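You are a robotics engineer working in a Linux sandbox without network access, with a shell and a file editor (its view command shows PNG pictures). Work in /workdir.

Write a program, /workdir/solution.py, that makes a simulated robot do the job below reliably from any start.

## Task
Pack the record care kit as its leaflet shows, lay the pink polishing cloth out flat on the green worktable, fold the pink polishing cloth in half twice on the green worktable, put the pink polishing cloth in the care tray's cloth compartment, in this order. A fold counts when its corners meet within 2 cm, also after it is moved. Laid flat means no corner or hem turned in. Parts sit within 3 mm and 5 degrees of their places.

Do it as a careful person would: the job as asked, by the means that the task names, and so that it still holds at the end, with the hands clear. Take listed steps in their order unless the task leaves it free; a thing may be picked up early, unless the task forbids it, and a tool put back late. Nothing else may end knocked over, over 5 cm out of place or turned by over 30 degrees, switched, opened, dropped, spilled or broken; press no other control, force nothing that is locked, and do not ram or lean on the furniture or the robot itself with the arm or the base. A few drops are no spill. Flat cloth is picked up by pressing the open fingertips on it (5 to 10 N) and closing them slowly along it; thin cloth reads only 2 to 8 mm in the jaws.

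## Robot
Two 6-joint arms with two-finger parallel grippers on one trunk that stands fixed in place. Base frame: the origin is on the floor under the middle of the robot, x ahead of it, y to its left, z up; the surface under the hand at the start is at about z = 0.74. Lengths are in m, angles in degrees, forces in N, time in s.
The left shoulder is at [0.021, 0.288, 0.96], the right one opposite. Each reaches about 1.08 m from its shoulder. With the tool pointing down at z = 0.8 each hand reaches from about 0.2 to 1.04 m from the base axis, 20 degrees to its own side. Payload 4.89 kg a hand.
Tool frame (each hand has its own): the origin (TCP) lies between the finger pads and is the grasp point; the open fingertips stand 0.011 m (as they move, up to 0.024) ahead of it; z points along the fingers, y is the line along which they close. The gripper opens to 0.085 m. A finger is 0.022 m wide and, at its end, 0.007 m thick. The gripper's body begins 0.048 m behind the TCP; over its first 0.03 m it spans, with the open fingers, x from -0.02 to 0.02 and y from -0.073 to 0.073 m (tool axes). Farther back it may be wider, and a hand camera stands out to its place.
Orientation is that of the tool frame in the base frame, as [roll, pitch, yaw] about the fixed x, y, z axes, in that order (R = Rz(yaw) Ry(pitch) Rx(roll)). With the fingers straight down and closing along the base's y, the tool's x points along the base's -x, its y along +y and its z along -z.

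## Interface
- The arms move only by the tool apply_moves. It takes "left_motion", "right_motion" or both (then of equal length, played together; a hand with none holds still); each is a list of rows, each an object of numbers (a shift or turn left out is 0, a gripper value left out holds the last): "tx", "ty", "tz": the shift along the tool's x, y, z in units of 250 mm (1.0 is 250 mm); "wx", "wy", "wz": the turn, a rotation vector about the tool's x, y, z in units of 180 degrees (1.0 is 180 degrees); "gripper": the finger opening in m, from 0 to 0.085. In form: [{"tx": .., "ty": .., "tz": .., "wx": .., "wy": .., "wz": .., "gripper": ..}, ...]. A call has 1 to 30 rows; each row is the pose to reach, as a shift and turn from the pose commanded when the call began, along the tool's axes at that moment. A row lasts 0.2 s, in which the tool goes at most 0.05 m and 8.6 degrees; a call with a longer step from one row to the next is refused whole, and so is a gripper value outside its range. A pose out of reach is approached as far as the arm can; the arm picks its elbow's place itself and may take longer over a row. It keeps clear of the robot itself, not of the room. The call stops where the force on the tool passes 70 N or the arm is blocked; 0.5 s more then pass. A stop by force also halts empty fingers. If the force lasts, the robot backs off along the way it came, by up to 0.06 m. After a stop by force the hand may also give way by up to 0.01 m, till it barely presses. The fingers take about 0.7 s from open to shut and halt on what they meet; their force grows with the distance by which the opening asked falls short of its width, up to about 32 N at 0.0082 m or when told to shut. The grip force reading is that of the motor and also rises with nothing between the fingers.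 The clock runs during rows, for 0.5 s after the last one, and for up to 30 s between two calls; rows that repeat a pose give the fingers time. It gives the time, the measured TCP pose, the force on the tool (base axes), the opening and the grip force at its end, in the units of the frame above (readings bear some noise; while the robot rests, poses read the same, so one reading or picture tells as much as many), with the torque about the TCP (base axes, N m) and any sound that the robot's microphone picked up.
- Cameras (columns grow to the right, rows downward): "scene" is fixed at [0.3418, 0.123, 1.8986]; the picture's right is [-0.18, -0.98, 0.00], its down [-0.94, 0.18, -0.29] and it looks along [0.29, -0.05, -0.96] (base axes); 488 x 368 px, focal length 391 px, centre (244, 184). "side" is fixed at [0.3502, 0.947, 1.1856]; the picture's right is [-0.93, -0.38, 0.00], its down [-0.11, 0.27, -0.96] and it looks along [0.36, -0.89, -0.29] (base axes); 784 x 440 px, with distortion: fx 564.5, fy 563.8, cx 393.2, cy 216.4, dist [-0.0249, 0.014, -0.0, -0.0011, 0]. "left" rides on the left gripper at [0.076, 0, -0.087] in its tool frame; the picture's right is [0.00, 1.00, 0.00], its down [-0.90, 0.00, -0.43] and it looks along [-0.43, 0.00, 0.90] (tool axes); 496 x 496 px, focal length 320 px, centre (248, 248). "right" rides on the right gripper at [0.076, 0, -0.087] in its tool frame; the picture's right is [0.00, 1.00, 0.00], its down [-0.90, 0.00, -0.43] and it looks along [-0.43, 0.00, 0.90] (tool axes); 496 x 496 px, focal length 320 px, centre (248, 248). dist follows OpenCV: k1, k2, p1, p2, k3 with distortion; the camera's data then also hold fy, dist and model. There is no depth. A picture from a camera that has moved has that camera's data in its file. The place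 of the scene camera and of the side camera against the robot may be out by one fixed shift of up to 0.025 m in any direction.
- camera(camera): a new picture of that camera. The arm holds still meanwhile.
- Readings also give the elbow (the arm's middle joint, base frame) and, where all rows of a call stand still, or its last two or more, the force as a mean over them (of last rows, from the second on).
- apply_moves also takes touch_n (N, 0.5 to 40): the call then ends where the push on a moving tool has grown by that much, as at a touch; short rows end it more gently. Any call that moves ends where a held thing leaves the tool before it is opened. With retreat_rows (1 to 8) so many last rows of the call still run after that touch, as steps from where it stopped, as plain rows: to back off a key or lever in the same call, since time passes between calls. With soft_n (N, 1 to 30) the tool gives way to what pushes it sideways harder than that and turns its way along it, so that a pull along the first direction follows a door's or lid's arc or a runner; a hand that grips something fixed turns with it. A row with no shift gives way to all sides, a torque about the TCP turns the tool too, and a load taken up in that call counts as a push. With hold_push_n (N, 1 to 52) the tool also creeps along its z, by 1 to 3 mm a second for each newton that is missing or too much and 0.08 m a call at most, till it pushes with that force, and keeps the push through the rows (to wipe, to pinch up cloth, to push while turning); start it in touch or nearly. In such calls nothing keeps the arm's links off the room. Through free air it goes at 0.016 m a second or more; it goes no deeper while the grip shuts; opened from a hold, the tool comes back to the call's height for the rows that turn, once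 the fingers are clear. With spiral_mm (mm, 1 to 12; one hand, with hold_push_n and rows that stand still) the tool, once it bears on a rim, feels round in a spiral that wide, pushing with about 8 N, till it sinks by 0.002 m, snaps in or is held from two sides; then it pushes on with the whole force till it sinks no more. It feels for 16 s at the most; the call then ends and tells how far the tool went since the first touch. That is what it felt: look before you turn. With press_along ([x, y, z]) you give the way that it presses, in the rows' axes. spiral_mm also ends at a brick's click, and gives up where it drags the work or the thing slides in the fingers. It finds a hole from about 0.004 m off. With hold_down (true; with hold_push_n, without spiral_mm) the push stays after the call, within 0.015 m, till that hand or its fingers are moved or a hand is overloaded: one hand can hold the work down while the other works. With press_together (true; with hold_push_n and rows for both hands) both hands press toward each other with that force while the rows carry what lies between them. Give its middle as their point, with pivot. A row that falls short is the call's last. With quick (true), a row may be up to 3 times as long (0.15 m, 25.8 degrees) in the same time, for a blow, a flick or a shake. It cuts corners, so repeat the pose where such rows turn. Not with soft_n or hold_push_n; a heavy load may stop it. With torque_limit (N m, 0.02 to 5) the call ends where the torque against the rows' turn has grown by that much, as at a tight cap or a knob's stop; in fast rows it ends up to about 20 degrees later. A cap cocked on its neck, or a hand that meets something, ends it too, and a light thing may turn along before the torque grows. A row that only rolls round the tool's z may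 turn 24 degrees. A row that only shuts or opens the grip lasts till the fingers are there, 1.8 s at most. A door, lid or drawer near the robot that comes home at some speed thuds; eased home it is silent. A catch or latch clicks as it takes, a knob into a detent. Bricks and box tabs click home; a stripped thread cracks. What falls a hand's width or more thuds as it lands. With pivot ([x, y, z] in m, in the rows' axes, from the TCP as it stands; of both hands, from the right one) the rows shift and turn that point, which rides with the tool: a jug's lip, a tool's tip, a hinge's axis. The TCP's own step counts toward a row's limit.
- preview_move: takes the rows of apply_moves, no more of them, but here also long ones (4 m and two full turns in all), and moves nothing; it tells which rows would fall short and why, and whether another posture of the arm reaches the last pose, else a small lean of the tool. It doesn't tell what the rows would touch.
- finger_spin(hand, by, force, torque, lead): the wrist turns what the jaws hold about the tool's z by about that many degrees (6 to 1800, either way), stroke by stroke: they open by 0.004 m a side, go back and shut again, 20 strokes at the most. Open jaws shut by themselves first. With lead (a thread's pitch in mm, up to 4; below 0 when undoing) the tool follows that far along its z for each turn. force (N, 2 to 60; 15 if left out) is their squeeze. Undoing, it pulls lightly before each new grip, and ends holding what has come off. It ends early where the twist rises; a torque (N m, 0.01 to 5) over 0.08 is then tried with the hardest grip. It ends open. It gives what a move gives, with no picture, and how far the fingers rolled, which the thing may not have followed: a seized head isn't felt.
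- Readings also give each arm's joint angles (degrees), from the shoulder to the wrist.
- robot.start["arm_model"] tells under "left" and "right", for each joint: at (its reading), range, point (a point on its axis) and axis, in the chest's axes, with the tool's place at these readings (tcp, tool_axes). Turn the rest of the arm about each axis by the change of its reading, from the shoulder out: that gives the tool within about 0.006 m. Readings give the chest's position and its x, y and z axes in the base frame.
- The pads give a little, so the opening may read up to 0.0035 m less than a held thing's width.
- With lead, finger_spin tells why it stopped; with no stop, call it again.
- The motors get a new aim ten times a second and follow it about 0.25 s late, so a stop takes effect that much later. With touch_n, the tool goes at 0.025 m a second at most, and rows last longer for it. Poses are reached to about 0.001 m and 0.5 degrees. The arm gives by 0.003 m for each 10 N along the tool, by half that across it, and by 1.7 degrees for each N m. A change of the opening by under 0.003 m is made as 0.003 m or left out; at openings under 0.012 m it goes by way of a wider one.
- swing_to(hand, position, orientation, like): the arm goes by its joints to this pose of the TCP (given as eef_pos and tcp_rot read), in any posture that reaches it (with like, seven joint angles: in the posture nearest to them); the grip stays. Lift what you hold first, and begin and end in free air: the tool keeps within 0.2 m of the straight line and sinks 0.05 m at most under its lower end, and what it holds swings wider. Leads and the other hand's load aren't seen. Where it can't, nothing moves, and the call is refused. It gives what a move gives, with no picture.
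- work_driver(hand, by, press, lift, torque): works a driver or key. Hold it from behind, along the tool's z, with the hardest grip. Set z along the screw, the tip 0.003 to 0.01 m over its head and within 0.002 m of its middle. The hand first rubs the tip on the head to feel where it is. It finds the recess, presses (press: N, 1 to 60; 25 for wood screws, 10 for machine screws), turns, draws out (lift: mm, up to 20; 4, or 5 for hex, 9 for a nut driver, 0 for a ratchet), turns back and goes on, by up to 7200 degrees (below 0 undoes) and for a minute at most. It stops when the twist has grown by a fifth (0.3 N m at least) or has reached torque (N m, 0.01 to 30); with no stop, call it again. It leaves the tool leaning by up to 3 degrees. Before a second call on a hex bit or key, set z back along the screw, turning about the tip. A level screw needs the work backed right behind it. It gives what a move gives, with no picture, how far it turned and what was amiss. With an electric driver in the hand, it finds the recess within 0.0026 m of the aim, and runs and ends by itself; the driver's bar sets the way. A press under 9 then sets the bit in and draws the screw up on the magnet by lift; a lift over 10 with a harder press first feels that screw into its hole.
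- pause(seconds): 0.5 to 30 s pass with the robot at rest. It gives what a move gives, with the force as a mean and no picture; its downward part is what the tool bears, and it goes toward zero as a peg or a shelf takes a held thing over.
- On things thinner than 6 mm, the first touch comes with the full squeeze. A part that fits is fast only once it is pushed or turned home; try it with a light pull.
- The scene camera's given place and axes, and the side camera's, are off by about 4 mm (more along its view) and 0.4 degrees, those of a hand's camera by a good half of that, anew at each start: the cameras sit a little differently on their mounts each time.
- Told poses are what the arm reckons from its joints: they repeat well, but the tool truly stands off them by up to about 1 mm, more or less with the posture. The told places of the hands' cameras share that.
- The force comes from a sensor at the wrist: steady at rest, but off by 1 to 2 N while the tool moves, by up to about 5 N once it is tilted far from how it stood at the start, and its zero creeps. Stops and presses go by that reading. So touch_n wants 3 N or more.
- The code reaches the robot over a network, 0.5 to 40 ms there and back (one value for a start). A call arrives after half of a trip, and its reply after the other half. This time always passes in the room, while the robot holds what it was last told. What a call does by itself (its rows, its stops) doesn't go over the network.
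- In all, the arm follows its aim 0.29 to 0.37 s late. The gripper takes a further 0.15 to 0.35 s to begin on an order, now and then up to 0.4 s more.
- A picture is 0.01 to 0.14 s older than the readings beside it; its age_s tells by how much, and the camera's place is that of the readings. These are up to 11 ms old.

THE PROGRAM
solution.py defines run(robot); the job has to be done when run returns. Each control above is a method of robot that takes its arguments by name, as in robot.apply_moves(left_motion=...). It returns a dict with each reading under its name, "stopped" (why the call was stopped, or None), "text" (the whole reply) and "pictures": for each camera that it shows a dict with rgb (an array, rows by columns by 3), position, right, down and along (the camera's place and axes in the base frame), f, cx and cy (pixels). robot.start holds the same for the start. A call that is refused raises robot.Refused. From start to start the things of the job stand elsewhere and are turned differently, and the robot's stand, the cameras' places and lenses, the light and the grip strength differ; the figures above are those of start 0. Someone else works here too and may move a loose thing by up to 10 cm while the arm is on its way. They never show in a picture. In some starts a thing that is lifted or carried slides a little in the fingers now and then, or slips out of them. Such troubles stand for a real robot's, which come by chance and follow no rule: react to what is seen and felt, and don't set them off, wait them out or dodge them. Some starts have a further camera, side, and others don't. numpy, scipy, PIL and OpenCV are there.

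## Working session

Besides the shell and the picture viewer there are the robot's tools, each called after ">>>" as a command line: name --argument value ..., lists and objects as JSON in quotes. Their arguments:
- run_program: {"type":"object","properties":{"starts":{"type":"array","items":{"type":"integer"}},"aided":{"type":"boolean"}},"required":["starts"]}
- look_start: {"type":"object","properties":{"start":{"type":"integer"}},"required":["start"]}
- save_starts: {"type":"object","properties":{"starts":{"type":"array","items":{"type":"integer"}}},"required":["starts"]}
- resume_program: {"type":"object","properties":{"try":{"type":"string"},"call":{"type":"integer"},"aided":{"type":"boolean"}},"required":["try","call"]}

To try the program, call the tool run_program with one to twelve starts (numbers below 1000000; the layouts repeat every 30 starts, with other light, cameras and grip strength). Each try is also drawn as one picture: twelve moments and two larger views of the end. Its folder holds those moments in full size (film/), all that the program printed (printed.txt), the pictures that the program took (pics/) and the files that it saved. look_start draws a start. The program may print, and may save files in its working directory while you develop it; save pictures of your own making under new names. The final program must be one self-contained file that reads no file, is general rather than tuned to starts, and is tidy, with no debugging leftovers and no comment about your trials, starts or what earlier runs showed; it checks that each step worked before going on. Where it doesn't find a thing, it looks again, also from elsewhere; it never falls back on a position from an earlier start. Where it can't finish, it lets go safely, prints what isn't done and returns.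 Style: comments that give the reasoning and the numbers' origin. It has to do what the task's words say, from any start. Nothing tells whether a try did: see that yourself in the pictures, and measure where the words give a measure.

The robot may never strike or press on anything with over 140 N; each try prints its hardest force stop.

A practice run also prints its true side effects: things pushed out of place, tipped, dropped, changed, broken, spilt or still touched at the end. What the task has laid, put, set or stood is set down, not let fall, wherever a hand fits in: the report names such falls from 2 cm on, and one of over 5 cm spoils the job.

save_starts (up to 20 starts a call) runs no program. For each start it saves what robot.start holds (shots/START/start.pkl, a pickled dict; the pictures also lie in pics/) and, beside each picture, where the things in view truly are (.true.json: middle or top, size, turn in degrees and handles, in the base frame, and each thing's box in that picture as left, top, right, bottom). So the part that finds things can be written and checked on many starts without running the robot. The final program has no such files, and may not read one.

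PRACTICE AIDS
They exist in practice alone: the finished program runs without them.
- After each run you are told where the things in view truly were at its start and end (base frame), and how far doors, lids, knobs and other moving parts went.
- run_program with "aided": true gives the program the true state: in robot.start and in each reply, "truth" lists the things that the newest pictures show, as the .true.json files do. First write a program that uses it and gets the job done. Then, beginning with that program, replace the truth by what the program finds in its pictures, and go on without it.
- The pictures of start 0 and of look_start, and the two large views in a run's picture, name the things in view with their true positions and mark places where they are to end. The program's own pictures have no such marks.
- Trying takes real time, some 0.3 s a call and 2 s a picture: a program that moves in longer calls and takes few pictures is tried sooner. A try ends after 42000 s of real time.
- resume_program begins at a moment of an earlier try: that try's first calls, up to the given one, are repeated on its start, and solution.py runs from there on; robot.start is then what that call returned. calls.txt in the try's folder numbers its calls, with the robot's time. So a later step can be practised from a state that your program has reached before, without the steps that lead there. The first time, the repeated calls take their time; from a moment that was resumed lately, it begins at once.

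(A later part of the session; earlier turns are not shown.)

```bash
cd /workdir; wc -l src/*; cat src/00_head.py src/10_arms.py
```

```text
    94 src/00_head.py
   151 src/10_arms.py
    55 src/18_colour.py
   157 src/20_view.py
    36 src/25_kit.py
   124 src/30_shape.py
    30 src/32_parts.py
    32 src/40_fit.py
    94 src/42_tray.py
   185 src/44_search.py
   163 src/50_bench.py
   358 src/55_pack.py
   116 src/60_outline.py
   253 src/62_hands.py
   205 src/64_flatten.py
   147 src/66_fold.py
    34 src/90_run.py
  2234 total
"""Pack the record care kit, lay the polishing cloth flat, fold it twice and stow it.

Lengths are in metres and angles in degrees; poses are 4 x 4 matrices in the base frame.
"""
import collections
import copy
import functools
import itertools

import cv2
import numpy as np
from scipy import ndimage, optimize
from scipy.spatial.transform import Rotation

HANDS = ("left", "right")
OTHER = {"left": "right", "right": "left"}
UP = np.array([0.0, 0.0, 1.0])


class GiveUp(Exception):
    """A step cannot be finished; the message says what is left undone."""


# ------------------------------------------------------------------------------------------------
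# Geometry
# ------------------------------------------------------------------------------------------------

def unit(vector):
    vector = np.asarray(vector, float)
    return vector / np.maximum(np.linalg.norm(vector, axis=-1, keepdims=True), 1e-12)


def dist(a, b):
    return np.linalg.norm(np.asarray(a) - np.asarray(b), axis=-1)


def wrap(angle, period=360.0):
    return (angle + period / 2) % period - period / 2


def bearing(vector):
    return np.degrees(np.arctan2(vector[1], vector[0]))


def toward(angle):
    """The level unit vector with that bearing, as (x, y)."""
    return np.array([np.cos(np.radians(angle)), np.sin(np.radians(angle))])


def spin(axis, angle):
    return Rotation.from_rotvec(unit(axis) * np.radians(angle)).as_matrix()


def angle_between(a, b):
    return np.degrees(np.arccos(np.clip(unit(a) @ unit(b), -1.0, 1.0)))


def swing(a, b):
    """The smallest rotation that takes direction a to direction b."""
    axis = np.cross(a, b)
    return spin(axis if np.linalg.norm(axis) > 1e-9 else [1, 0, 0], angle_between(a, b))


def pose(position, rotation=np.eye(3)):
    result = np.eye(4)
    result[:3, :3], result[:3, 3] = rotation, position
    return result


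def shifted(frame, shift):
    return pose(frame[:3, 3] + shift, frame[:3, :3])


def at_height(frame, z):
    return pose([*frame[:2, 3], z], frame[:3, :3])


def apply(frame, points):
    return np.asarray(points) @ frame[:3, :3].T + frame[:3, 3]


def inverse(frame):
    return pose(-frame[:3, :3].T @ frame[:3, 3], frame[:3, :3].T)


def nudged(frame, change):
    """The frame shifted by change[:3] and turned about its own origin by the vector change[3:]."""
    return pose(frame[:3, 3] + change[:3], Rotation.from_rotvec(change[3:]).as_matrix() @ frame[:3, :3])


def turn_between(a, b):
    return np.degrees(Rotation.from_matrix(a[:3, :3].T @ b[:3, :3]).magnitude())


# ------------------------------------------------------------------------------------------------
# Arms
# ------------------------------------------------------------------------------------------------

DOWN = np.diag([-1.0, 1.0, -1.0])   # fingers down, closing along y, camera on the robot's side
WIDE_OPEN = 0.085
# Lengths read off arm_model. The wrist lies beside the plane of upper arm and forearm.
SHOULDER_Z, ARM_LENGTH, WRIST_OFFSET, WRIST_LINK, WRIST_TO_TCP = 0.96, 0.425 + 0.392, 0.133, 0.100, 0.242
WRIST_RANGE = 168.0                 # the last joint has +-175 degrees


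def tool(position, yaw=0.0, lean=(0.0, 0.0)):
    """Fingers down, turned by yaw; lean is a level vector (degrees long) that the body tips toward."""
    return pose(position, spin([-lean[1], lean[0], 0], np.hypot(*lean)) @ spin(UP, yaw) @ DOWN)


def fingertip(opening):
    """How far the fingertips stand ahead of the TCP: 11 mm open, 24 mm shut, on a 57 mm link's arc."""
    link = 0.05715
    return 0.024 - link * (0.9957 - np.sqrt(1 - ((opening / 2 - 0.0053) / link) ** 2))


class Arms:
    """Moves the hands through base-frame poses. Rows count from the last commanded pose, so that is kept."""

    def __init__(self, robot):
        self.robot = robot
        self.reply = robot.start
        self.axis = {hand: np.array(robot.start["arm_model"][hand]["point"][0][:2]) for hand in HANDS}
        self.aim = {hand: self.pose(hand) for hand in HANDS}

    def pose(self, hand):
        rotation = Rotation.from_euler("xyz", self.reply[hand + "_tcp_rot"], degrees=True)
        return pose(self.reply[hand + "_eef_pos"], rotation.as_matrix())

    def gap(self, hand):
        return self.reply[hand + "_finger_gap"]

    def force(self, hand):
        return np.array(self.reply[hand + "_ft_force"])

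    def slack_yaw(self, hand, position):
        """The yaw at which the wrist's last joint is in the middle of its range there."""
        reach = np.asarray(position)[:2] - self.axis[hand]
        beside = np.degrees(np.arcsin(min(WRIST_OFFSET / np.linalg.norm(reach), 0.9)))
        return bearing(reach) + (beside if hand == "left" else -beside)

    def stretch(self, hand, frame):
        """The share of their joint length that upper arm and forearm have to span for this tool pose."""
        wrist = apply(frame, [0, 0, -WRIST_TO_TCP])
        radius = np.sqrt(max(dist(wrist[:2], self.axis[hand]) ** 2 - WRIST_OFFSET ** 2, 0))
        # The link before the wrist lies in the arm's plane, square to the tool.
        link = WRIST_LINK * unit([-frame[2, 2], frame[:2, 2] @ toward(self.slack_yaw(hand, wrist))])
        return dist([radius, wrist[2] - SHOULDER_Z], link) / ARM_LENGTH

    def split(self, hand, frame):
        """A tool pose's lean (a rotation vector) and its yaw, unwrapped into the wrist's range."""
        lean = swing(UP, -frame[:3, 2])
        middle = self.slack_yaw(hand, frame[:3, 3])
        yaw = bearing(-(lean.T @ frame[:3, 0]))
        return Rotation.from_matrix(lean).as_rotvec(), middle + wrap(yaw - middle)

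    def wrist_allows(self, hand, frame):
        return abs(self.split(hand, frame)[1] - self.slack_yaw(hand, frame[:3, 3])) < WRIST_RANGE

    def rows_needed(self, hand, start, goal, step, turn):
        (lean_a, yaw_a), (lean_b, yaw_b) = self.split(hand, start), self.split(hand, goal)
        sweep = np.degrees(dist(lean_a, lean_b)), abs(yaw_b - yaw_a)
        angle = np.hypot(*sweep) + 0.4 * min(sweep)
        return max(1, int(np.ceil(max(dist(start[:3, 3], goal[:3, 3]) / step, angle / turn))))

    def line(self, hand, start, goal, count):
        """Poses on the straight way to the goal; the yaw goes round the way that the wrist can."""
        (lean_a, yaw_a), (lean_b, yaw_b) = self.split(hand, start), self.split(hand, goal)
        return [pose(start[:3, 3] + s * (goal[:3, 3] - start[:3, 3]),
                     Rotation.from_rotvec(lean_a + s * (lean_b - lean_a)).as_matrix()
                     @ spin(UP, yaw_a + s * (yaw_b - yaw_a)) @ DOWN)
                for s in np.arange(1, count + 1) / count]

    def route(self, goals, step=0.048, turn=8.2):
        """For each hand, poses through its list of goals; both hands reach each goal together."""
        goals = {hand: way if isinstance(way, list) else [way] for hand, way in goals.items()}
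        tracks = {hand: [self.aim[hand]] for hand in goals}
        for leg in zip(*goals.values()):
            count = max(self.rows_needed(hand, tracks[hand][-1], goal, step, turn)
                        for hand, goal in zip(goals, leg))
            for hand, goal in zip(goals, leg):
                tracks[hand] += self.line(hand, tracks[hand][-1], goal, count)
        return {hand: track[1:] for hand, track in tracks.items()}

    def rows(self, hand, track, openings=None):
        rows = []
        for index, frame in enumerate(track):
            change = inverse(self.aim[hand]) @ frame
            values = [*change[:3, 3] / 0.25, *Rotation.from_matrix(change[:3, :3]).as_rotvec() / np.pi]
            rows.append(dict(zip(("tx", "ty", "tz", "wx", "wy", "wz"), map(float, values))))
            if openings is not None and openings[index] is not None:
                rows[-1]["gripper"] = float(np.clip(openings[index], 0.0, WIDE_OPEN))
        return rows

    def play(self, tracks, grip=None, sprung=False, **options):
        """Run the tracks, a pose a row, and tell whether they were run to their end.

        grip gives a hand's opening: one value for all rows, or a list with one for each.
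        With sprung the hands are meant to bear on something, and stay short of their poses.
        """
        count = len(next(iter(tracks.values())))
        openings = {hand: value if isinstance(value, list) else [value] * count
                    for hand, value in (grip or {}).items()}
        for first in range(0, count, 30):
            chunk = slice(first, first + 30)
            motions = {hand + "_motion": self.rows(hand, track[chunk], openings.get(hand, [None] * count)[chunk])
                       for hand, track in tracks.items()}
            self.reply = self.robot.apply_moves(**motions, **options)
            goals = {hand: track[chunk][-1] for hand, track in tracks.items()}
            if sprung and not self.reply["stopped"]:
                self.aim.update(goals)
                continue
            # A row that falls short ends the call without notice, so the poses are compared.
            arrived = not self.reply["stopped"] and all(
                dist(self.pose(hand)[:3, 3], goal[:3, 3]) < 0.006 and turn_between(self.pose(hand), goal) < 3
                for hand, goal in goals.items())
            # The commanded pose is never told. Readings scatter round it by 0.5 mm, so after a plain
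            # move it is put halfway between goal and reading, and errors die away instead of adding up.
            for hand, goal in goals.items():
                plain = arrived and "hold_push_n" not in options
                self.aim[hand] = self.line(hand, goal, self.pose(hand), 2)[0] if plain else self.pose(hand)
            if not arrived:
                return False
        return True

    def move(self, grip=None, step=0.048, turn=8.2, settle=0, options=None, **goals):
        """Straight moves through the given poses (left=..., right=...), then `settle` rows at rest."""
        tracks = {hand: track + track[-1:] * settle for hand, track in self.route(goals, step, turn).items()}
        return self.play(tracks, grip, **(options or {}))

    def travel(self, grip=None, **goals):
        """A brisk move through free air, with a row at rest so that a picture can follow."""
        return self.move(grip, step=0.075, turn=20.0, settle=1, options={"quick": True}, **goals)

    def set_grip(self, **openings):
        return self.play({hand: [self.aim[hand]] for hand in openings}, openings)

    def can_reach(self, **goals):
        """Whether the hands would get through these poses, by the robot's own preview."""
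        tracks = self.route(goals, step=0.25, turn=60.0)
        reply = self.robot.preview_move(**{hand + "_motion": self.rows(hand, track)
                                           for hand, track in tracks.items()})
        return not any("fall short" in key for key in reply)
```

```bash
cd /workdir; cat src/60_outline.py src/62_hands.py
```

```text
# ------------------------------------------------------------------------------------------------
# Seeing the cloth
# ------------------------------------------------------------------------------------------------

# A pointed place of the outline: where its flanks meet, its bisector (pointing off the cloth), its angle,
# the chance that it is one of the cloth's four own corners, and how far round the outline it lies.
Corner = collections.namedtuple("Corner", "tip out angle chance run")


def left_of(vector):
    return np.stack([-vector[..., 1], vector[..., 0]], -1)


def pink_in(view):
    red, green, blue = np.moveaxis(view.smooth + 10, -1, 0)
    return (red > 1.3 * green) & (blue > 0.95 * green) & (red > 1.15 * blue) & (view.clear > 0)


class Outline:
    """The outline of the pink cloth in a view, as points 1 mm apart, anticlockwise on a level plane.

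    The cloth is plain, and neither hems nor layers show on it, so all is read from this outline.
    """

    def __init__(self, view, pixels, z):
        self.view, self.z = view, z
        points = view.on_plane(pixels, z)[:, :2]
        self.area = cv2.contourArea(points.astype(np.float32), oriented=True)
        order = slice(None, None, 1 if self.area > 0 else -1)
        points, self.area = points[order], abs(self.area)
        real = view.sample(cv2.erode(view.clear, np.ones((7, 7)), borderValue=0), pixels[order]) > 0.99
        points = ndimage.gaussian_filter1d(points, 1.0, axis=0, mode="wrap")
        run = np.concatenate([[0], np.cumsum(dist(points[1:], points[:-1]))])
        marks = np.arange(0, run[-1], 0.001)
        self.points = np.column_stack([np.interp(marks, run, values) for values in points.T])
        self.real = np.interp(marks, run, real) > 0.99      # false along the fingers and the picture's border
        self.middle = (self.points.min(0) + self.points.max(0)) / 2

    @classmethod
    def find(cls, view, z=TABLE_Z + 0.002):
        """The largest pink patch in the view, or None. The kit's red and purple parts are far smaller."""
        pink = ndimage.binary_opening(ndimage.binary_fill_holes(pink_in(view)), iterations=1)
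        borders, _ = cv2.findContours(pink.astype(np.uint8), cv2.RETR_EXTERNAL, cv2.CHAIN_APPROX_NONE)
        outlines = [cls(view, border[:, 0].astype(float), z) for border in borders if len(border) > 100]
        return max((outline for outline in outlines if outline.area > 0.003), key=lambda o: o.area, default=None)

    def flank(self, index, way):
        """The 30 mm that leave that point: their middle, their direction, and two signs of a fold there.

        A hem lies flat. A fold is round, so its rim has another sheen than the rest and shades the table.
        """
        points = self.points.take(index + way * np.arange(5, 30), 0, mode="wrap")
        middle = points.mean(0)
        direction = np.linalg.svd(points - middle, full_matrices=False)[2][0]
        direction *= np.sign(direction @ (points[-1] - points[0]))

        def colour(first, last):
            strip = points[3:, None] + way * left_of(direction) * np.arange(first, last + 1)[:, None] / 1000
            pixels = self.view.project(np.insert(strip, 2, self.z, axis=2))
            return np.log(self.view.sample(self.view.smooth, pixels) + 10).mean(1)

        sheen = abs(np.median((colour(3, 5) - colour(10, 16)) @ [1, -1, 0]))
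        return middle, direction, sheen, np.median((colour(-22, -14) - colour(-6, -3)).mean(1))

    def corners(self):
        """The pointed places of the outline."""
        back, ahead = (unit(np.roll(self.points, shift, 0) - self.points) for shift in (18, -18))
        bend = np.degrees(np.arctan2((left_of(-back) * ahead).sum(1), (-back * ahead).sum(1)))
        seen = ndimage.minimum_filter1d(self.real, 41, mode="wrap")
        found = []
        for index in np.flatnonzero((bend == ndimage.maximum_filter1d(bend, 31, mode="wrap")) & (bend > 35) & seen):
            (p, q), (a, b), sheens, shades = zip(self.flank(index, -1), self.flank(index, 1))
            angle, out = angle_between(a, b), -unit(a + b)
            near = self.points.take(index + np.arange(-10, 11), 0, mode="wrap")
            tip = near[(near @ out).argmax()]
            if 30 < angle < 150:
                crossing = p + a * ((q - p) @ left_of(b)) / (a @ left_of(b))
                tip = crossing if dist(crossing, tip) < 0.005 else tip
            # Where a fold ends in a hem the angle is 90 degrees or more, so the sharper, the likelier a corner.
            # The weights are a logistic fit to some 700 labelled points.
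            odds = np.exp(1.65 - 0.037 * max(angle, 60) - 0.79 * np.log(max(sheens) + 0.01) - 4.7 * max(max(shades), 0))
            found.append(Corner(tip, out, angle, odds / (1 + odds), index / 1000))
        return found

    def between(self, a, b):
        """The shorter way along the outline from one corner to another."""
        return abs(wrap(a.run - b.run, len(self.points) / 1000))

    def quad(self):
        """The four outermost points, anticlockwise, for a cloth that lies as a rectangle."""
        box = cv2.boxPoints(cv2.minAreaRect((1000 * self.points).astype(np.float32)))
        outward = toward(bearing(box[1] - box[0]) + 45 + 90 * np.arange(4)).T
        tips = self.points[(self.points @ outward.T).argmax(0)]
        return tips + 0.0015 * outward       # blur rounds off that much

    def axis(self, near):
        """The direction of that pair of its sides which runs nearest to the given one."""
        sides = np.roll(self.quad(), -1, 0) - self.quad()
        ways = unit([sides[0] - sides[2], sides[1] - sides[3], sides[2] - sides[0], sides[3] - sides[1]])
        return ways[(ways @ near).argmax()]

    def edge(self, out):
        """The middle of the side that faces that way: its outermost point within a finger's width."""
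        quad = self.quad()
        middle = quad[np.argsort(quad @ out)[2:]].mean(0)
        offsets = self.points - middle
        return middle + out * (offsets[abs(offsets @ left_of(out)) < 0.011] @ out).max()

    def spans(self):
        """Its extent along its two axes, the smaller first."""
        return np.sort([np.ptp(self.points @ self.axis(way)) for way in np.eye(2)])

    def sides(self):
        return dist(self.quad(), np.roll(self.quad(), -1, 0))


# ------------------------------------------------------------------------------------------------
# Handling cloth
# ------------------------------------------------------------------------------------------------

CLOTH_SIDE = 0.255
AHEAD, LEFT = np.eye(2)
SIDES = {"left": LEFT, "right": -LEFT}
ASIDE = {"left": tool([0.42, 0.62, 1.02]), "right": tool([0.45, -0.30, 1.02])}
# Pressed lightly, the closing pads gather only the layer that they touch; pressed firmly, the one under it too.
LIGHT_PRESS, FIRM_PRESS = 7.0, 18.0
GIVE = 0.00038                      # per newton: the arm's 0.3 mm, and a little for pads and cloth
FULL_STRETCH = 0.98                 # beyond this the elbow is so straight that moves fall short

# A way to take the cloth: the tool's pose with its fingertips on the ground, and the opening it starts from.
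Pinch = collections.namedtuple("Pinch", "frame opening")


def level(vector, z=0.0):
    return np.array([*vector[:2], z])


def tip_of(frame):
    return apply(frame, [0, 0, fingertip(0.0)])


def with_tip(point, yaw=0.0, lean=(0.0, 0.0)):
    """Like tool(), but with the shut fingertips at the point."""
    frame = tool(np.zeros(3), yaw, lean)
    return shifted(frame, point - tip_of(frame))


def pinch_at(point, yaw, opening, lean, ground):
    rotation = tool(np.zeros(3), yaw, lean)[:3, :3]
    rise = abs(rotation[2, :2]) @ [0.011, opening / 2 + 0.007]
    return Pinch(pose(level(point, ground + rise) - rotation[:, 2] * fingertip(opening), rotation), opening)


class ClothHands:
    """Looks at the cloth, takes it, lays it and lets it go."""

    def __init__(self, bench):
        self.bench, self.arms = bench, bench.arms
        self.plan = Plan((0.15, -0.30), (1.15, 0.80), 0.005)
        self.bare = None            # the cells of the plan where nothing but the cloth lies on the table
        self.far_x = None           # where the shelf begins
        self.spot = None            # the middle of the place where the cloth is laid out
        self.place = None           # where it was last seen or laid

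    def rise(self):
        # An arm that is folded up close to the trunk only comes free forward.
        for ahead in (0.0, 0.06):
            low = {hand: at_height(shifted(frame, level(ahead * AHEAD)), SAFE_Z)
                   for hand, frame in self.arms.aim.items() if frame[2, 3] < SAFE_Z - 0.005}
            if low:
                self.arms.move(**low)

    def aside(self, hand):
        """Out of the other hand's way and view. If that one bars the way, it goes first."""
        for mover in (hand, OTHER[hand], hand):
            if dist(self.arms.aim[hand][:3, 3], ASIDE[hand][:3, 3]) > 0.05:
                self.arms.travel(**{mover: ASIDE[mover]})

    def view_of(self, point, height, stances=(("right", 0), ("right", -115), ("left", 0), ("left", 90))):
        """A view from above by the first hand and yaw that reach; the right camera is the calibrated one."""
        for hand, yaw in stances:
            frame = overlook(point, height, yaw)
            if self.arms.stretch(hand, frame) < FULL_STRETCH:
                break
        self.rise()
        self.aside(OTHER[hand])
        self.arms.travel(grip={hand: WIDE_OPEN}, **{hand: frame})
        return self.bench.look(hand)

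    def survey(self):
        """Map the bare table left of the tray, and choose a spot with room that both hands reach."""
        bare = np.zeros(self.plan.shape, bool)
        for point in ((0.55, 0.10), (0.70, 0.25), (0.66, 0.46)):
            view = self.view_of(point, 0.46, [("left", 90)])
            image, seen = self.plan.straighten(view, np.maximum(view.odds("table"), pink_in(view)), TABLE_Z)
            bare |= seen & (image > 0.5)
            cloth = Outline.find(view)
            self.place = cloth.middle if cloth else self.place
        self.bare = ndimage.binary_opening(ndimage.binary_fill_holes(ndimage.binary_closing(bare, iterations=2)),
                                           iterations=3)
        if not self.bare.any():
            raise GiveUp("no bare table was found for the cloth")
        # The shelf overhangs the table's far edge by 50 mm.
        self.far_x = self.plan.points[self.bare][:, 0].max() - 0.06
        free = self.bare & (self.plan.points[..., 0] < self.far_x - 0.03)
        for part, frame in self.bench.places().items():
            # A hand's camera sticks out by 0.1 m, low enough to meet a bottle.
            free &= dist(self.plan.points, part.middle(frame)[:2]) > part.radius + 0.07 * (part.height > 0.05)
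        room = ndimage.distance_transform_cdt(np.pad(free, 1))[1:-1, 1:-1] * self.plan.cell
        # 50 mm all round the flat cloth is enough. Of such places the one toward the right arm is taken.
        merit = 10 * np.minimum(room, CLOTH_SIDE / 2 + 0.05) - dist(self.plan.points, [0.58, 0.0])
        self.spot = self.plan.place(np.unravel_index(merit.argmax(), merit.shape))

    def see(self, heights=(0.40, 0.44, 0.48), z=TABLE_Z + 0.002):
        """The cloth's whole outline. If it isn't where it was, the table is searched."""
        aims = [self.spot + shift for shift in ([0, 0], [0.15, 0.2], [-0.1, 0.2], [0, -0.3], [0, -0.6])]
        for aim in aims if self.place is None else [self.place] + aims:
            for height in heights:
                aim = np.array([np.clip(aim[0], 0.42, min(self.far_x - 0.12, 0.86)), aim[1]])
                cloth = Outline.find(self.view_of(aim, height), z)
                if cloth is None:
                    break
                aim = self.place = cloth.middle
                if cloth.real.all():
                    break
            if cloth is not None:
                return cloth
        raise GiveUp("the cloth was not found")

    def ground_at(self, point):
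        """The height of what lies under the cloth there."""
        if outside(TRAY_SIZE, apply(inverse(self.bench.tray), level(point))) < 0:
            return POCKET_FLOOR
        return TABLE_Z if self.plan.read(self.bare, point) > 0.5 else BOARD_Z

    def is_clear(self, hand, frame, opening):
        """Whether the arm reaches this pose, and the hand there is clear of all but the table and the cloth."""
        points = apply(frame, hand_points(opening)) + 0.005 * UP
        low = points[points[:, 2] < BOARD_Z, :2]
        return (self.arms.stretch(hand, frame) < FULL_STRETCH and dist(frame[:2, 3], self.arms.axis[hand]) > 0.29
                and all(self.plan.read(self.bare, point) > 0.5 for point in low[::5])
                and points[:, 0].max() < self.far_x and self.bench.clearance(points) > 0.003)

    def pinches(self, hand, yaw, ways, roll=(0.0, 0.0), ground=TABLE_Z):
        """A pinch for each (point, opening), leaning along the pads if reach or room ask for it; or None."""
        for lean in (0, 8, -8, 16, -16, 24, -24):
            pinches = [pinch_at(point, yaw, opening, roll + lean * toward(yaw), ground) for point, opening in ways]
            if all(self.is_clear(hand, *pinch) for pinch in pinches):
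                return pinches
        return None

    def reaching(self, hand, point, yaw, lean=(0.0, 0.0)):
        """The pose with the fingertips at the point, leaning toward the arm's shoulder as far as its reach needs."""
        for angle in range(0, 42, 2):
            frame = with_tip(point, yaw, lean + angle * unit(self.arms.axis[hand] - point[:2]))
            if self.arms.stretch(hand, frame) < FULL_STRETCH - 0.01:
                break
        return frame

    def yaws_for(self, hand, point, yaw, goal, turn):
        """Those of the jaws' two like yaws from which the wrist can go on to the goal, turning that much."""
        slack, slack_later = self.arms.slack_yaw(hand, point), self.arms.slack_yaw(hand, goal)
        options = slack + wrap(yaw + np.array([0, 180]) - slack)
        return [option for option in options
                if max(abs(option - slack), abs(option + turn - slack_later)) < WRIST_RANGE - 10]

    def tip(self, hand):
        return tip_of(self.arms.aim[hand])

    def yaw(self, hand):
        return self.arms.split(hand, self.arms.aim[hand])[1]

    def lean(self, hand):
        return -left_of(np.degrees(self.arms.split(hand, self.arms.aim[hand])[0][:2]))

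    def holds(self, *hands):
        """Empty jaws shut to 0.4 mm or less; cloth keeps them 0.7 mm apart or more."""
        return all(0.0006 < self.arms.gap(hand) < 0.012 for hand in hands)

    def approach(self, **pinches):
        """Bring the hands over these pinches; a hand that has none makes way."""
        self.rise()
        if len(pinches) == 1:
            self.aside(OTHER[next(iter(pinches))])
        else:
            # A hand that is over the cloth makes way first, so that the two come in from their own sides.
            self.arms.travel(**{hand: shifted(pinches[hand].frame, level(0.08 * SIDES[hand], 0.16)) for hand in HANDS})
        return self.arms.travel(grip={hand: pinch.opening for hand, pinch in pinches.items()},
                                **{hand: shifted(pinch.frame, 0.10 * UP) for hand, pinch in pinches.items()})

    def set_down(self, **pinches):
        """Lower the open fingertips till they all but touch."""
        def above(hand, height):
            return shifted(pinches[hand].frame, height * UP)

        return (self.arms.move(grip={hand: pinch.opening for hand, pinch in pinches.items()}, settle=2,
                               **{hand: above(hand, 0.03) for hand in pinches})
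                and self.arms.play({hand: [above(hand, height) for height in (0.015, 0.006, 0.003, 0.003)]
                                    for hand in pinches}))

    def lift(self, hands, height):
        return self.arms.move(settle=1, **{hand: shifted(self.arms.pose(hand), height * UP) for hand in hands})

    def press(self, hands, force):
        """Bear down steadily, by aiming as much lower as the arm gives. hold_push_n hunts at such forces."""
        for _ in range(3):
            missing = {hand: force - self.arms.force(hand)[2] for hand in hands}
            if max(map(abs, missing.values())) > 2.0:
                self.arms.play({hand: [shifted(self.arms.aim[hand], -GIVE * missing[hand] * UP)] * 3
                                for hand in hands}, sprung=True)

    def close(self, hands, firmly):
        """Press with the open fingertips, and close them in steps."""
        # Cloth that slides from under a finger ends the call, so it is taken up again where it stopped.
        for _ in range(3):
            if firmly:
                self.press(hands, FIRM_PRESS)
            steps = {hand: [None] * 3 + [gap * (gap > 0.012) for gap in np.linspace(self.arms.gap(hand), 0, 6)[1:]]
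                     for hand in hands}
            self.arms.play({hand: [self.arms.aim[hand]] * 8 for hand in hands}, steps,
                           **{"sprung": True} if firmly else {"hold_push_n": LIGHT_PRESS})
            if not self.arms.reply["stopped"]:
                break
        # Friction on the table may stall the fingers; they finish as the hand comes off it.
        self.lift(hands, 0.010)

    def take(self, firmly=False, **choices):
        """Each hand tries its list of pinches till it has cloth; tell whether all then have."""
        if not all(choices.values()) or not self.approach(**{hand: pinches[0] for hand, pinches in choices.items()}):
            return False
        for pinches in zip(*choices.values()):
            empty = {hand: pinch for hand, pinch in zip(choices, pinches) if not self.holds(hand)}
            if self.set_down(**empty):
                self.close(empty, firmly)
            if self.holds(*choices):
                return True
        return False

    def drape(self, hands, way, length, drag, lean=0.0, ground=TABLE_Z, low=0.006):
        """Lower what hangs from the hands while they move that way, so that it lies out behind them.

        A cloth dragged over the ground sags so that it spans about 1 - height^2 of its length. On that
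        parabola it stays taut: its lower edge trails instead of being tucked under, and it doesn't arch.
        """
        tracks = {}
        for hand in hands:
            start, yaw, splay = self.tip(hand)[:2], self.yaw(hand), left_of(way) * (self.lean(hand) @ left_of(way))
            marks = [(height, (length + drag - 0.012) * (1 - height ** 2)) for height in np.linspace(1, 0, 11)]
            tracks[hand] = [self.reaching(hand, level(start + way * run, ground + low + (length - low) * height),
                                          yaw, splay + lean * way)
                            for height, run in marks + [(0, length + drag)]]
        return self.arms.move(step=0.035, **tracks) and self.holds(*hands)

    def unpinch(self, hands, opening):
        """Open the fingers while they press, which draws the pinched pleat flat again."""
        openings = [None] * 3 + list(np.linspace(0.016, opening, 4))
        self.arms.play({hand: [backed_off(self.arms.aim[hand], fingertip(gap or 0.0) - fingertip(0.0)) for gap in openings]
                        for hand in hands}, {hand: openings for hand in hands}, hold_push_n=4.0)

    def let_go(self, *hands):
        """Open close over the ground, and draw the fingers out along their length."""
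        for _ in range(4):
            heights = {hand: self.tip(hand)[2] - self.ground_at(self.tip(hand)[:2]) for hand in hands if self.holds(hand)}
            high = {hand: shifted(self.arms.aim[hand], (0.015 - height) * UP) for hand, height in heights.items() if height > 0.028}
            if high:
                self.arms.move(step=0.025, **high)
        self.arms.set_grip(**{hand: max(self.arms.gap(hand), 0.022) for hand in hands})
        self.arms.move(step=0.025, **{hand: backed_off(self.arms.aim[hand], 0.05) for hand in hands})
```

```bash
cd /workdir; cat src/64_flatten.py
```

```text
# ------------------------------------------------------------------------------------------------
# Laying the cloth flat
# ------------------------------------------------------------------------------------------------

# A corner pinch's distance behind the tip, and its opening. Astride the corner, the fingers stand on the
# table and buckle up all that lies between them. On top of it, they gather the upper layer alone.
ASTRIDE, ON_TOP = (0.013, 0.060), (0.028, 0.046)
HANG_Z = TABLE_Z + 0.34             # from here the cloth hangs free, whichever points are held
HEM_APART = CLOTH_SIDE - 0.022       # the fingertips' distance with a hem just straight between them
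FLATTEN_ROUNDS = 36

# For each hand its pinches and its final yaw, and the way in which the hands move as they lay the cloth down.
Spread = collections.namedtuple("Spread", "pinches yaws way")


def lies_flat(cloth, share=0.95):
    """Whether the outline has that share of the cloth's area, its sides' length and four square corners.

    Ripples take up to 5 % off the area, a hem turned in by a finger's width 8 %. A corner turned in
    leaves two blunt ones, and hems that are rolled toward a corner make it pointed.
    """
    square = [corner.tip for corner in cloth.corners() if 60 < corner.angle < 110]
    return (cloth.area > share * CLOTH_SIDE ** 2 and cloth.sides().min() > (share - 0.025) * CLOTH_SIDE
            and all(any(dist(tip, point) < 0.008 for tip in square) for point in cloth.quad()))


class Flattener(ClothHands):
    """Opens the cloth by hanging it from two corners and dragging it down onto the table."""

    def __init__(self, bench):
        super().__init__(bench)
        self.tried = []             # places where the hands have just been; other corners go before these
        self.stuck = False          # whether the last spreading opened the cloth no further

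    @property
    def landing(self):
        """Where a corner is drawn to: the spot's corner nearest to the right arm."""
        return self.spot - [0.10, 0.11]

    def worth(self, corner):
        return corner.chance * 0.4 ** sum(dist(corner.tip, point) < 0.04 for point in self.tried)

    def facing(self, corner):
        return unit(self.landing - corner.tip) @ corner.out

    def pairs(self, cloth, corners):
        """Pairs of corners with their worth as the two ends of a hem, best first."""
        rated = []
        for a, b in itertools.combinations(corners, 2):
            apart = dist(a.tip, b.tip) / CLOTH_SIDE
            # A hem in sight is no longer than the cloth's side; hung by a diagonal, the cloth stays doubled.
            fit = 0.04 if apart > 1.06 else apart ** 1.5 * (1.0 if cloth.between(a, b) < 1.07 * CLOTH_SIDE else 0.15)
            if apart > 0.35:
                rated.append((self.worth(a) * self.worth(b) * fit, a, b))
        return sorted(rated, key=lambda entry: -entry[0])

    def pinches_for(self, hand, corner, yaw):
        ways = (ON_TOP, ASTRIDE) if self.stuck and corner.angle > 75 else (ASTRIDE, ON_TOP)
        fingers = [corner.tip - 0.016 * corner.out + side * left_of(corner.out) for side in (-0.035, 0.035)]
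        return self.pinches(hand, yaw, [(corner.tip - depth * corner.out, opening) for depth, opening in ways],
                            ground=max(map(self.ground_at, fingers)))

    def hanging(self, way, apart, yaws, z):
        """Both hands' poses over the end of the spot from which the cloth is laid that way."""
        middle = self.spot - way * (CLOTH_SIDE / 2 + 0.04)
        return {hand: self.reaching(hand, level(middle + SIDES[hand] * apart / 2, z), yaws[hand]) for hand in HANDS}

    def plan_spread(self, cloth, **corners):
        """How to spread the cloth by these two corners, or None if the arms can't take them."""
        across = corners["left"].tip - corners["right"].tip
        apart, heading = np.linalg.norm(across), bearing(across)
        # The wrists meet unless the right hand is well beside the left arm, or far behind the left hand.
        beside = heading - bearing(corners["left"].tip - self.arms.axis["left"])
        if heading > 120 or apart < np.interp(beside, (25, 40, 65), (0.235, 0.20, 0.14), left=1):
            return None
        # The cloth stays on the side of the hem where it lies now, so that its corners aren't turned over.
        way = AHEAD * np.sign((cloth.points.mean(0) - corners["right"].tip) @ left_of(across))
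        pinches, yaws = {}, {}
        for hand, side in SIDES.items():
            corner = corners[hand]
            turn = 90 - heading + wrap(bearing(way + side) - bearing(corner.out) - 90 + heading)
            for yaw in self.yaws_for(hand, corner.tip, bearing(-corner.out), self.spot + CLOTH_SIDE / 2 * side, turn):
                camera_between = toward(yaw) @ unit(across) * side[1] > 0.3
                if not pinches.get(hand) and (apart > 0.21 or not camera_between):
                    pinches[hand], yaws[hand] = self.pinches_for(hand, corner, yaw), yaw + turn
            if not pinches.get(hand) or self.ground_at(corner.tip) > TABLE_Z:
                return None
        return Spread(pinches, yaws, way)

    def spread(self, pinches, yaws, way):
        """Lift two corners, draw them apart till the cloth is taut, and lay it down; tell whether that went well."""
        def apart():
            return dist(*map(self.tip, HANDS))

        taut_z, laid = TABLE_Z + CLOTH_SIDE + 0.03, False
        if not self.take(**pinches):
            self.tried += [pinches[hand][0].frame[:2, 3] for hand in HANDS if not self.holds(hand)]
        elif self.lift(HANDS, 0.12) and self.arms.move(**self.hanging(way, apart() - 0.01, yaws, HANG_Z)):
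            taut = not self.arms.move(step=0.005, options={"touch_n": 3}, **self.hanging(way, HEM_APART, yaws, HANG_Z))
            laid = (self.holds(*HANDS) and self.arms.move(**self.hanging(way, apart() - 0.005 * taut, yaws, taut_z))
                    and self.drape(HANDS, way, CLOTH_SIDE - 0.01, 0.045))
        if laid:
            self.unpinch(HANDS, 0.050)
            self.place, self.tried = self.spot, [self.tip(hand)[:2] for hand in HANDS]
        # If one hand has lost its corner on the way, the other lays the cloth out alone.
        holding = [hand for hand in HANDS if self.holds(hand)]
        if len(holding) == 1 and self.tip(holding[0])[2] > TABLE_Z + 0.05:
            self.let_go(OTHER[holding[0]])
            self.arms.move(**{OTHER[holding[0]]: at_height(self.arms.aim[OTHER[holding[0]]], SAFE_Z + 0.1)})
            self.aside(OTHER[holding[0]])
            self.draw(holding[0], self.yaw(holding[0]), hang=True)
        else:
            self.let_go(*HANDS)
        return laid

    def smooth(self, cloth, way):
        """Drag the cloth on under the open fingertips, by the middle of the hem that faces that way.

        A hem sags between the hands that hold its ends, and that leaves a ridge behind it.
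        """
        out = cloth.axis(way)
        hem = cloth.edge(out) - 0.005 * out
        for hand in sorted(HANDS, key=lambda hand: abs(dist(hem, self.arms.axis[hand]) - 0.65)):
            ends = self.pinches(hand, wrap(bearing(out), 180), [(hem, WIDE_OPEN), (hem + 0.035 * out, WIDE_OPEN)])
            if ends and self.approach(**{hand: ends[0]}) and self.set_down(**{hand: ends[0]}):
                self.press([hand], LIGHT_PRESS)
                self.arms.move(step=0.007, options={"sprung": True},
                               **{hand: shifted(self.arms.aim[hand], level(0.035 * out))})
                self.lift([hand], 0.03)
                return

    def draw(self, hand, yaw, hang):
        """Bring the held corner to the landing with the rest trailing behind, low or after hanging it free."""
        start = self.spot + [0.12, 0.11 if hand == "left" else -0.02] if hang else self.tip(hand)[:2]
        way = unit(self.landing - start)
        path = [shifted(self.arms.aim[hand], 0.06 * UP), self.reaching(hand, level(start, HANG_Z), yaw)] if hang else []
        path += [self.reaching(hand, level(self.landing - back * way, TABLE_Z + z), yaw)
                 for back, z in ((0.03, 0.02), (0.0, 0.006))]
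        if self.arms.move(step=0.035, **{hand: path}):
            self.place, self.tried = self.landing - 0.13 * way, [self.landing] if hang else []
        else:
            self.tried.append(start)
        self.let_go(hand)

    def pull(self, corner):
        """Draw one corner to where the right hand has room for it; tell whether a hand could get at it.

        Dragged outward over the table, the cloth unrolls. A corner that faces elsewhere would be dragged
        over the heap, so then the cloth is hung up and laid down afresh.
        """
        away = self.landing - corner.tip
        hang = np.linalg.norm(away) < 0.08 or self.facing(corner) < -0.45 or self.ground_at(corner.tip) > TABLE_Z
        turn = wrap(bearing(-AHEAD - LEFT if hang else away) - bearing(corner.out))
        for hand in HANDS:
            for yaw in self.yaws_for(hand, corner.tip, bearing(-corner.out), self.landing, turn):
                pinches = self.pinches_for(hand, corner, yaw)
                if not pinches:
                    continue
                if self.take(**{hand: pinches}):
                    self.draw(hand, yaw + turn, hang)
                else:
                    self.tried.append(corner.tip)
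                    self.let_go(hand)
                return True
        return False

    def choose_spread(self, cloth, pulled):
        """The plan for the best pair of corners that the arms can take. After a pull any fair pair will do."""
        pairs = self.pairs(cloth, cloth.corners())
        plans = (self.plan_spread(cloth, left=left, right=right) for worth, a, b in pairs
                 if worth >= (0.15 if pulled else 0.4) * pairs[0][0] for left, right in ((a, b), (b, a)))
        return next(filter(None, plans), None)

    def pull_best(self, cloth):
        """Pull the most promising corner that a hand can get at, or else the middle of a side."""
        corners = sorted(cloth.corners(), key=lambda corner: -self.worth(corner) * (1.3 + self.facing(corner)))
        blunt = [Corner(cloth.edge(out), out, 180, 0.0, 0.0) for out in (-AHEAD, LEFT, -LEFT, AHEAD)]
        if not any(map(self.pull, corners + blunt)):
            raise GiveUp("no hand gets at the cloth")

    def lay_flat(self):
        """Work at the cloth till it lies flat, and return its outline."""
        share, pulled, misses, laid_toward = 0.0, False, 0, None
        for round_number in range(FLATTEN_ROUNDS):
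            cloth = self.see()
            # Much handling leaves creases that don't lie down again, so a little more is allowed for them.
            if lies_flat(cloth, 0.95 if round_number < 12 else 0.935):
                return cloth
            before, share = share, cloth.area / CLOTH_SIDE ** 2
            self.stuck = not self.stuck and share < 1.1 * before < 0.7
            if laid_toward is not None and share > 0.82:
                self.smooth(cloth, laid_toward)
                laid_toward = None
                continue
            # A heap hides its hems, so it is drawn out first; so is a cloth that twice wouldn't be spread.
            plan = self.choose_spread(cloth, pulled) if misses < 2 and (pulled or share > 0.45) else None
            pulled, laid_toward = plan is None, None
            if pulled:
                self.pull_best(cloth)
            elif self.spread(*plan):
                laid_toward = plan.way
            misses = 0 if pulled or laid_toward is not None else misses + 1
        raise GiveUp("the cloth could not be laid flat")
```

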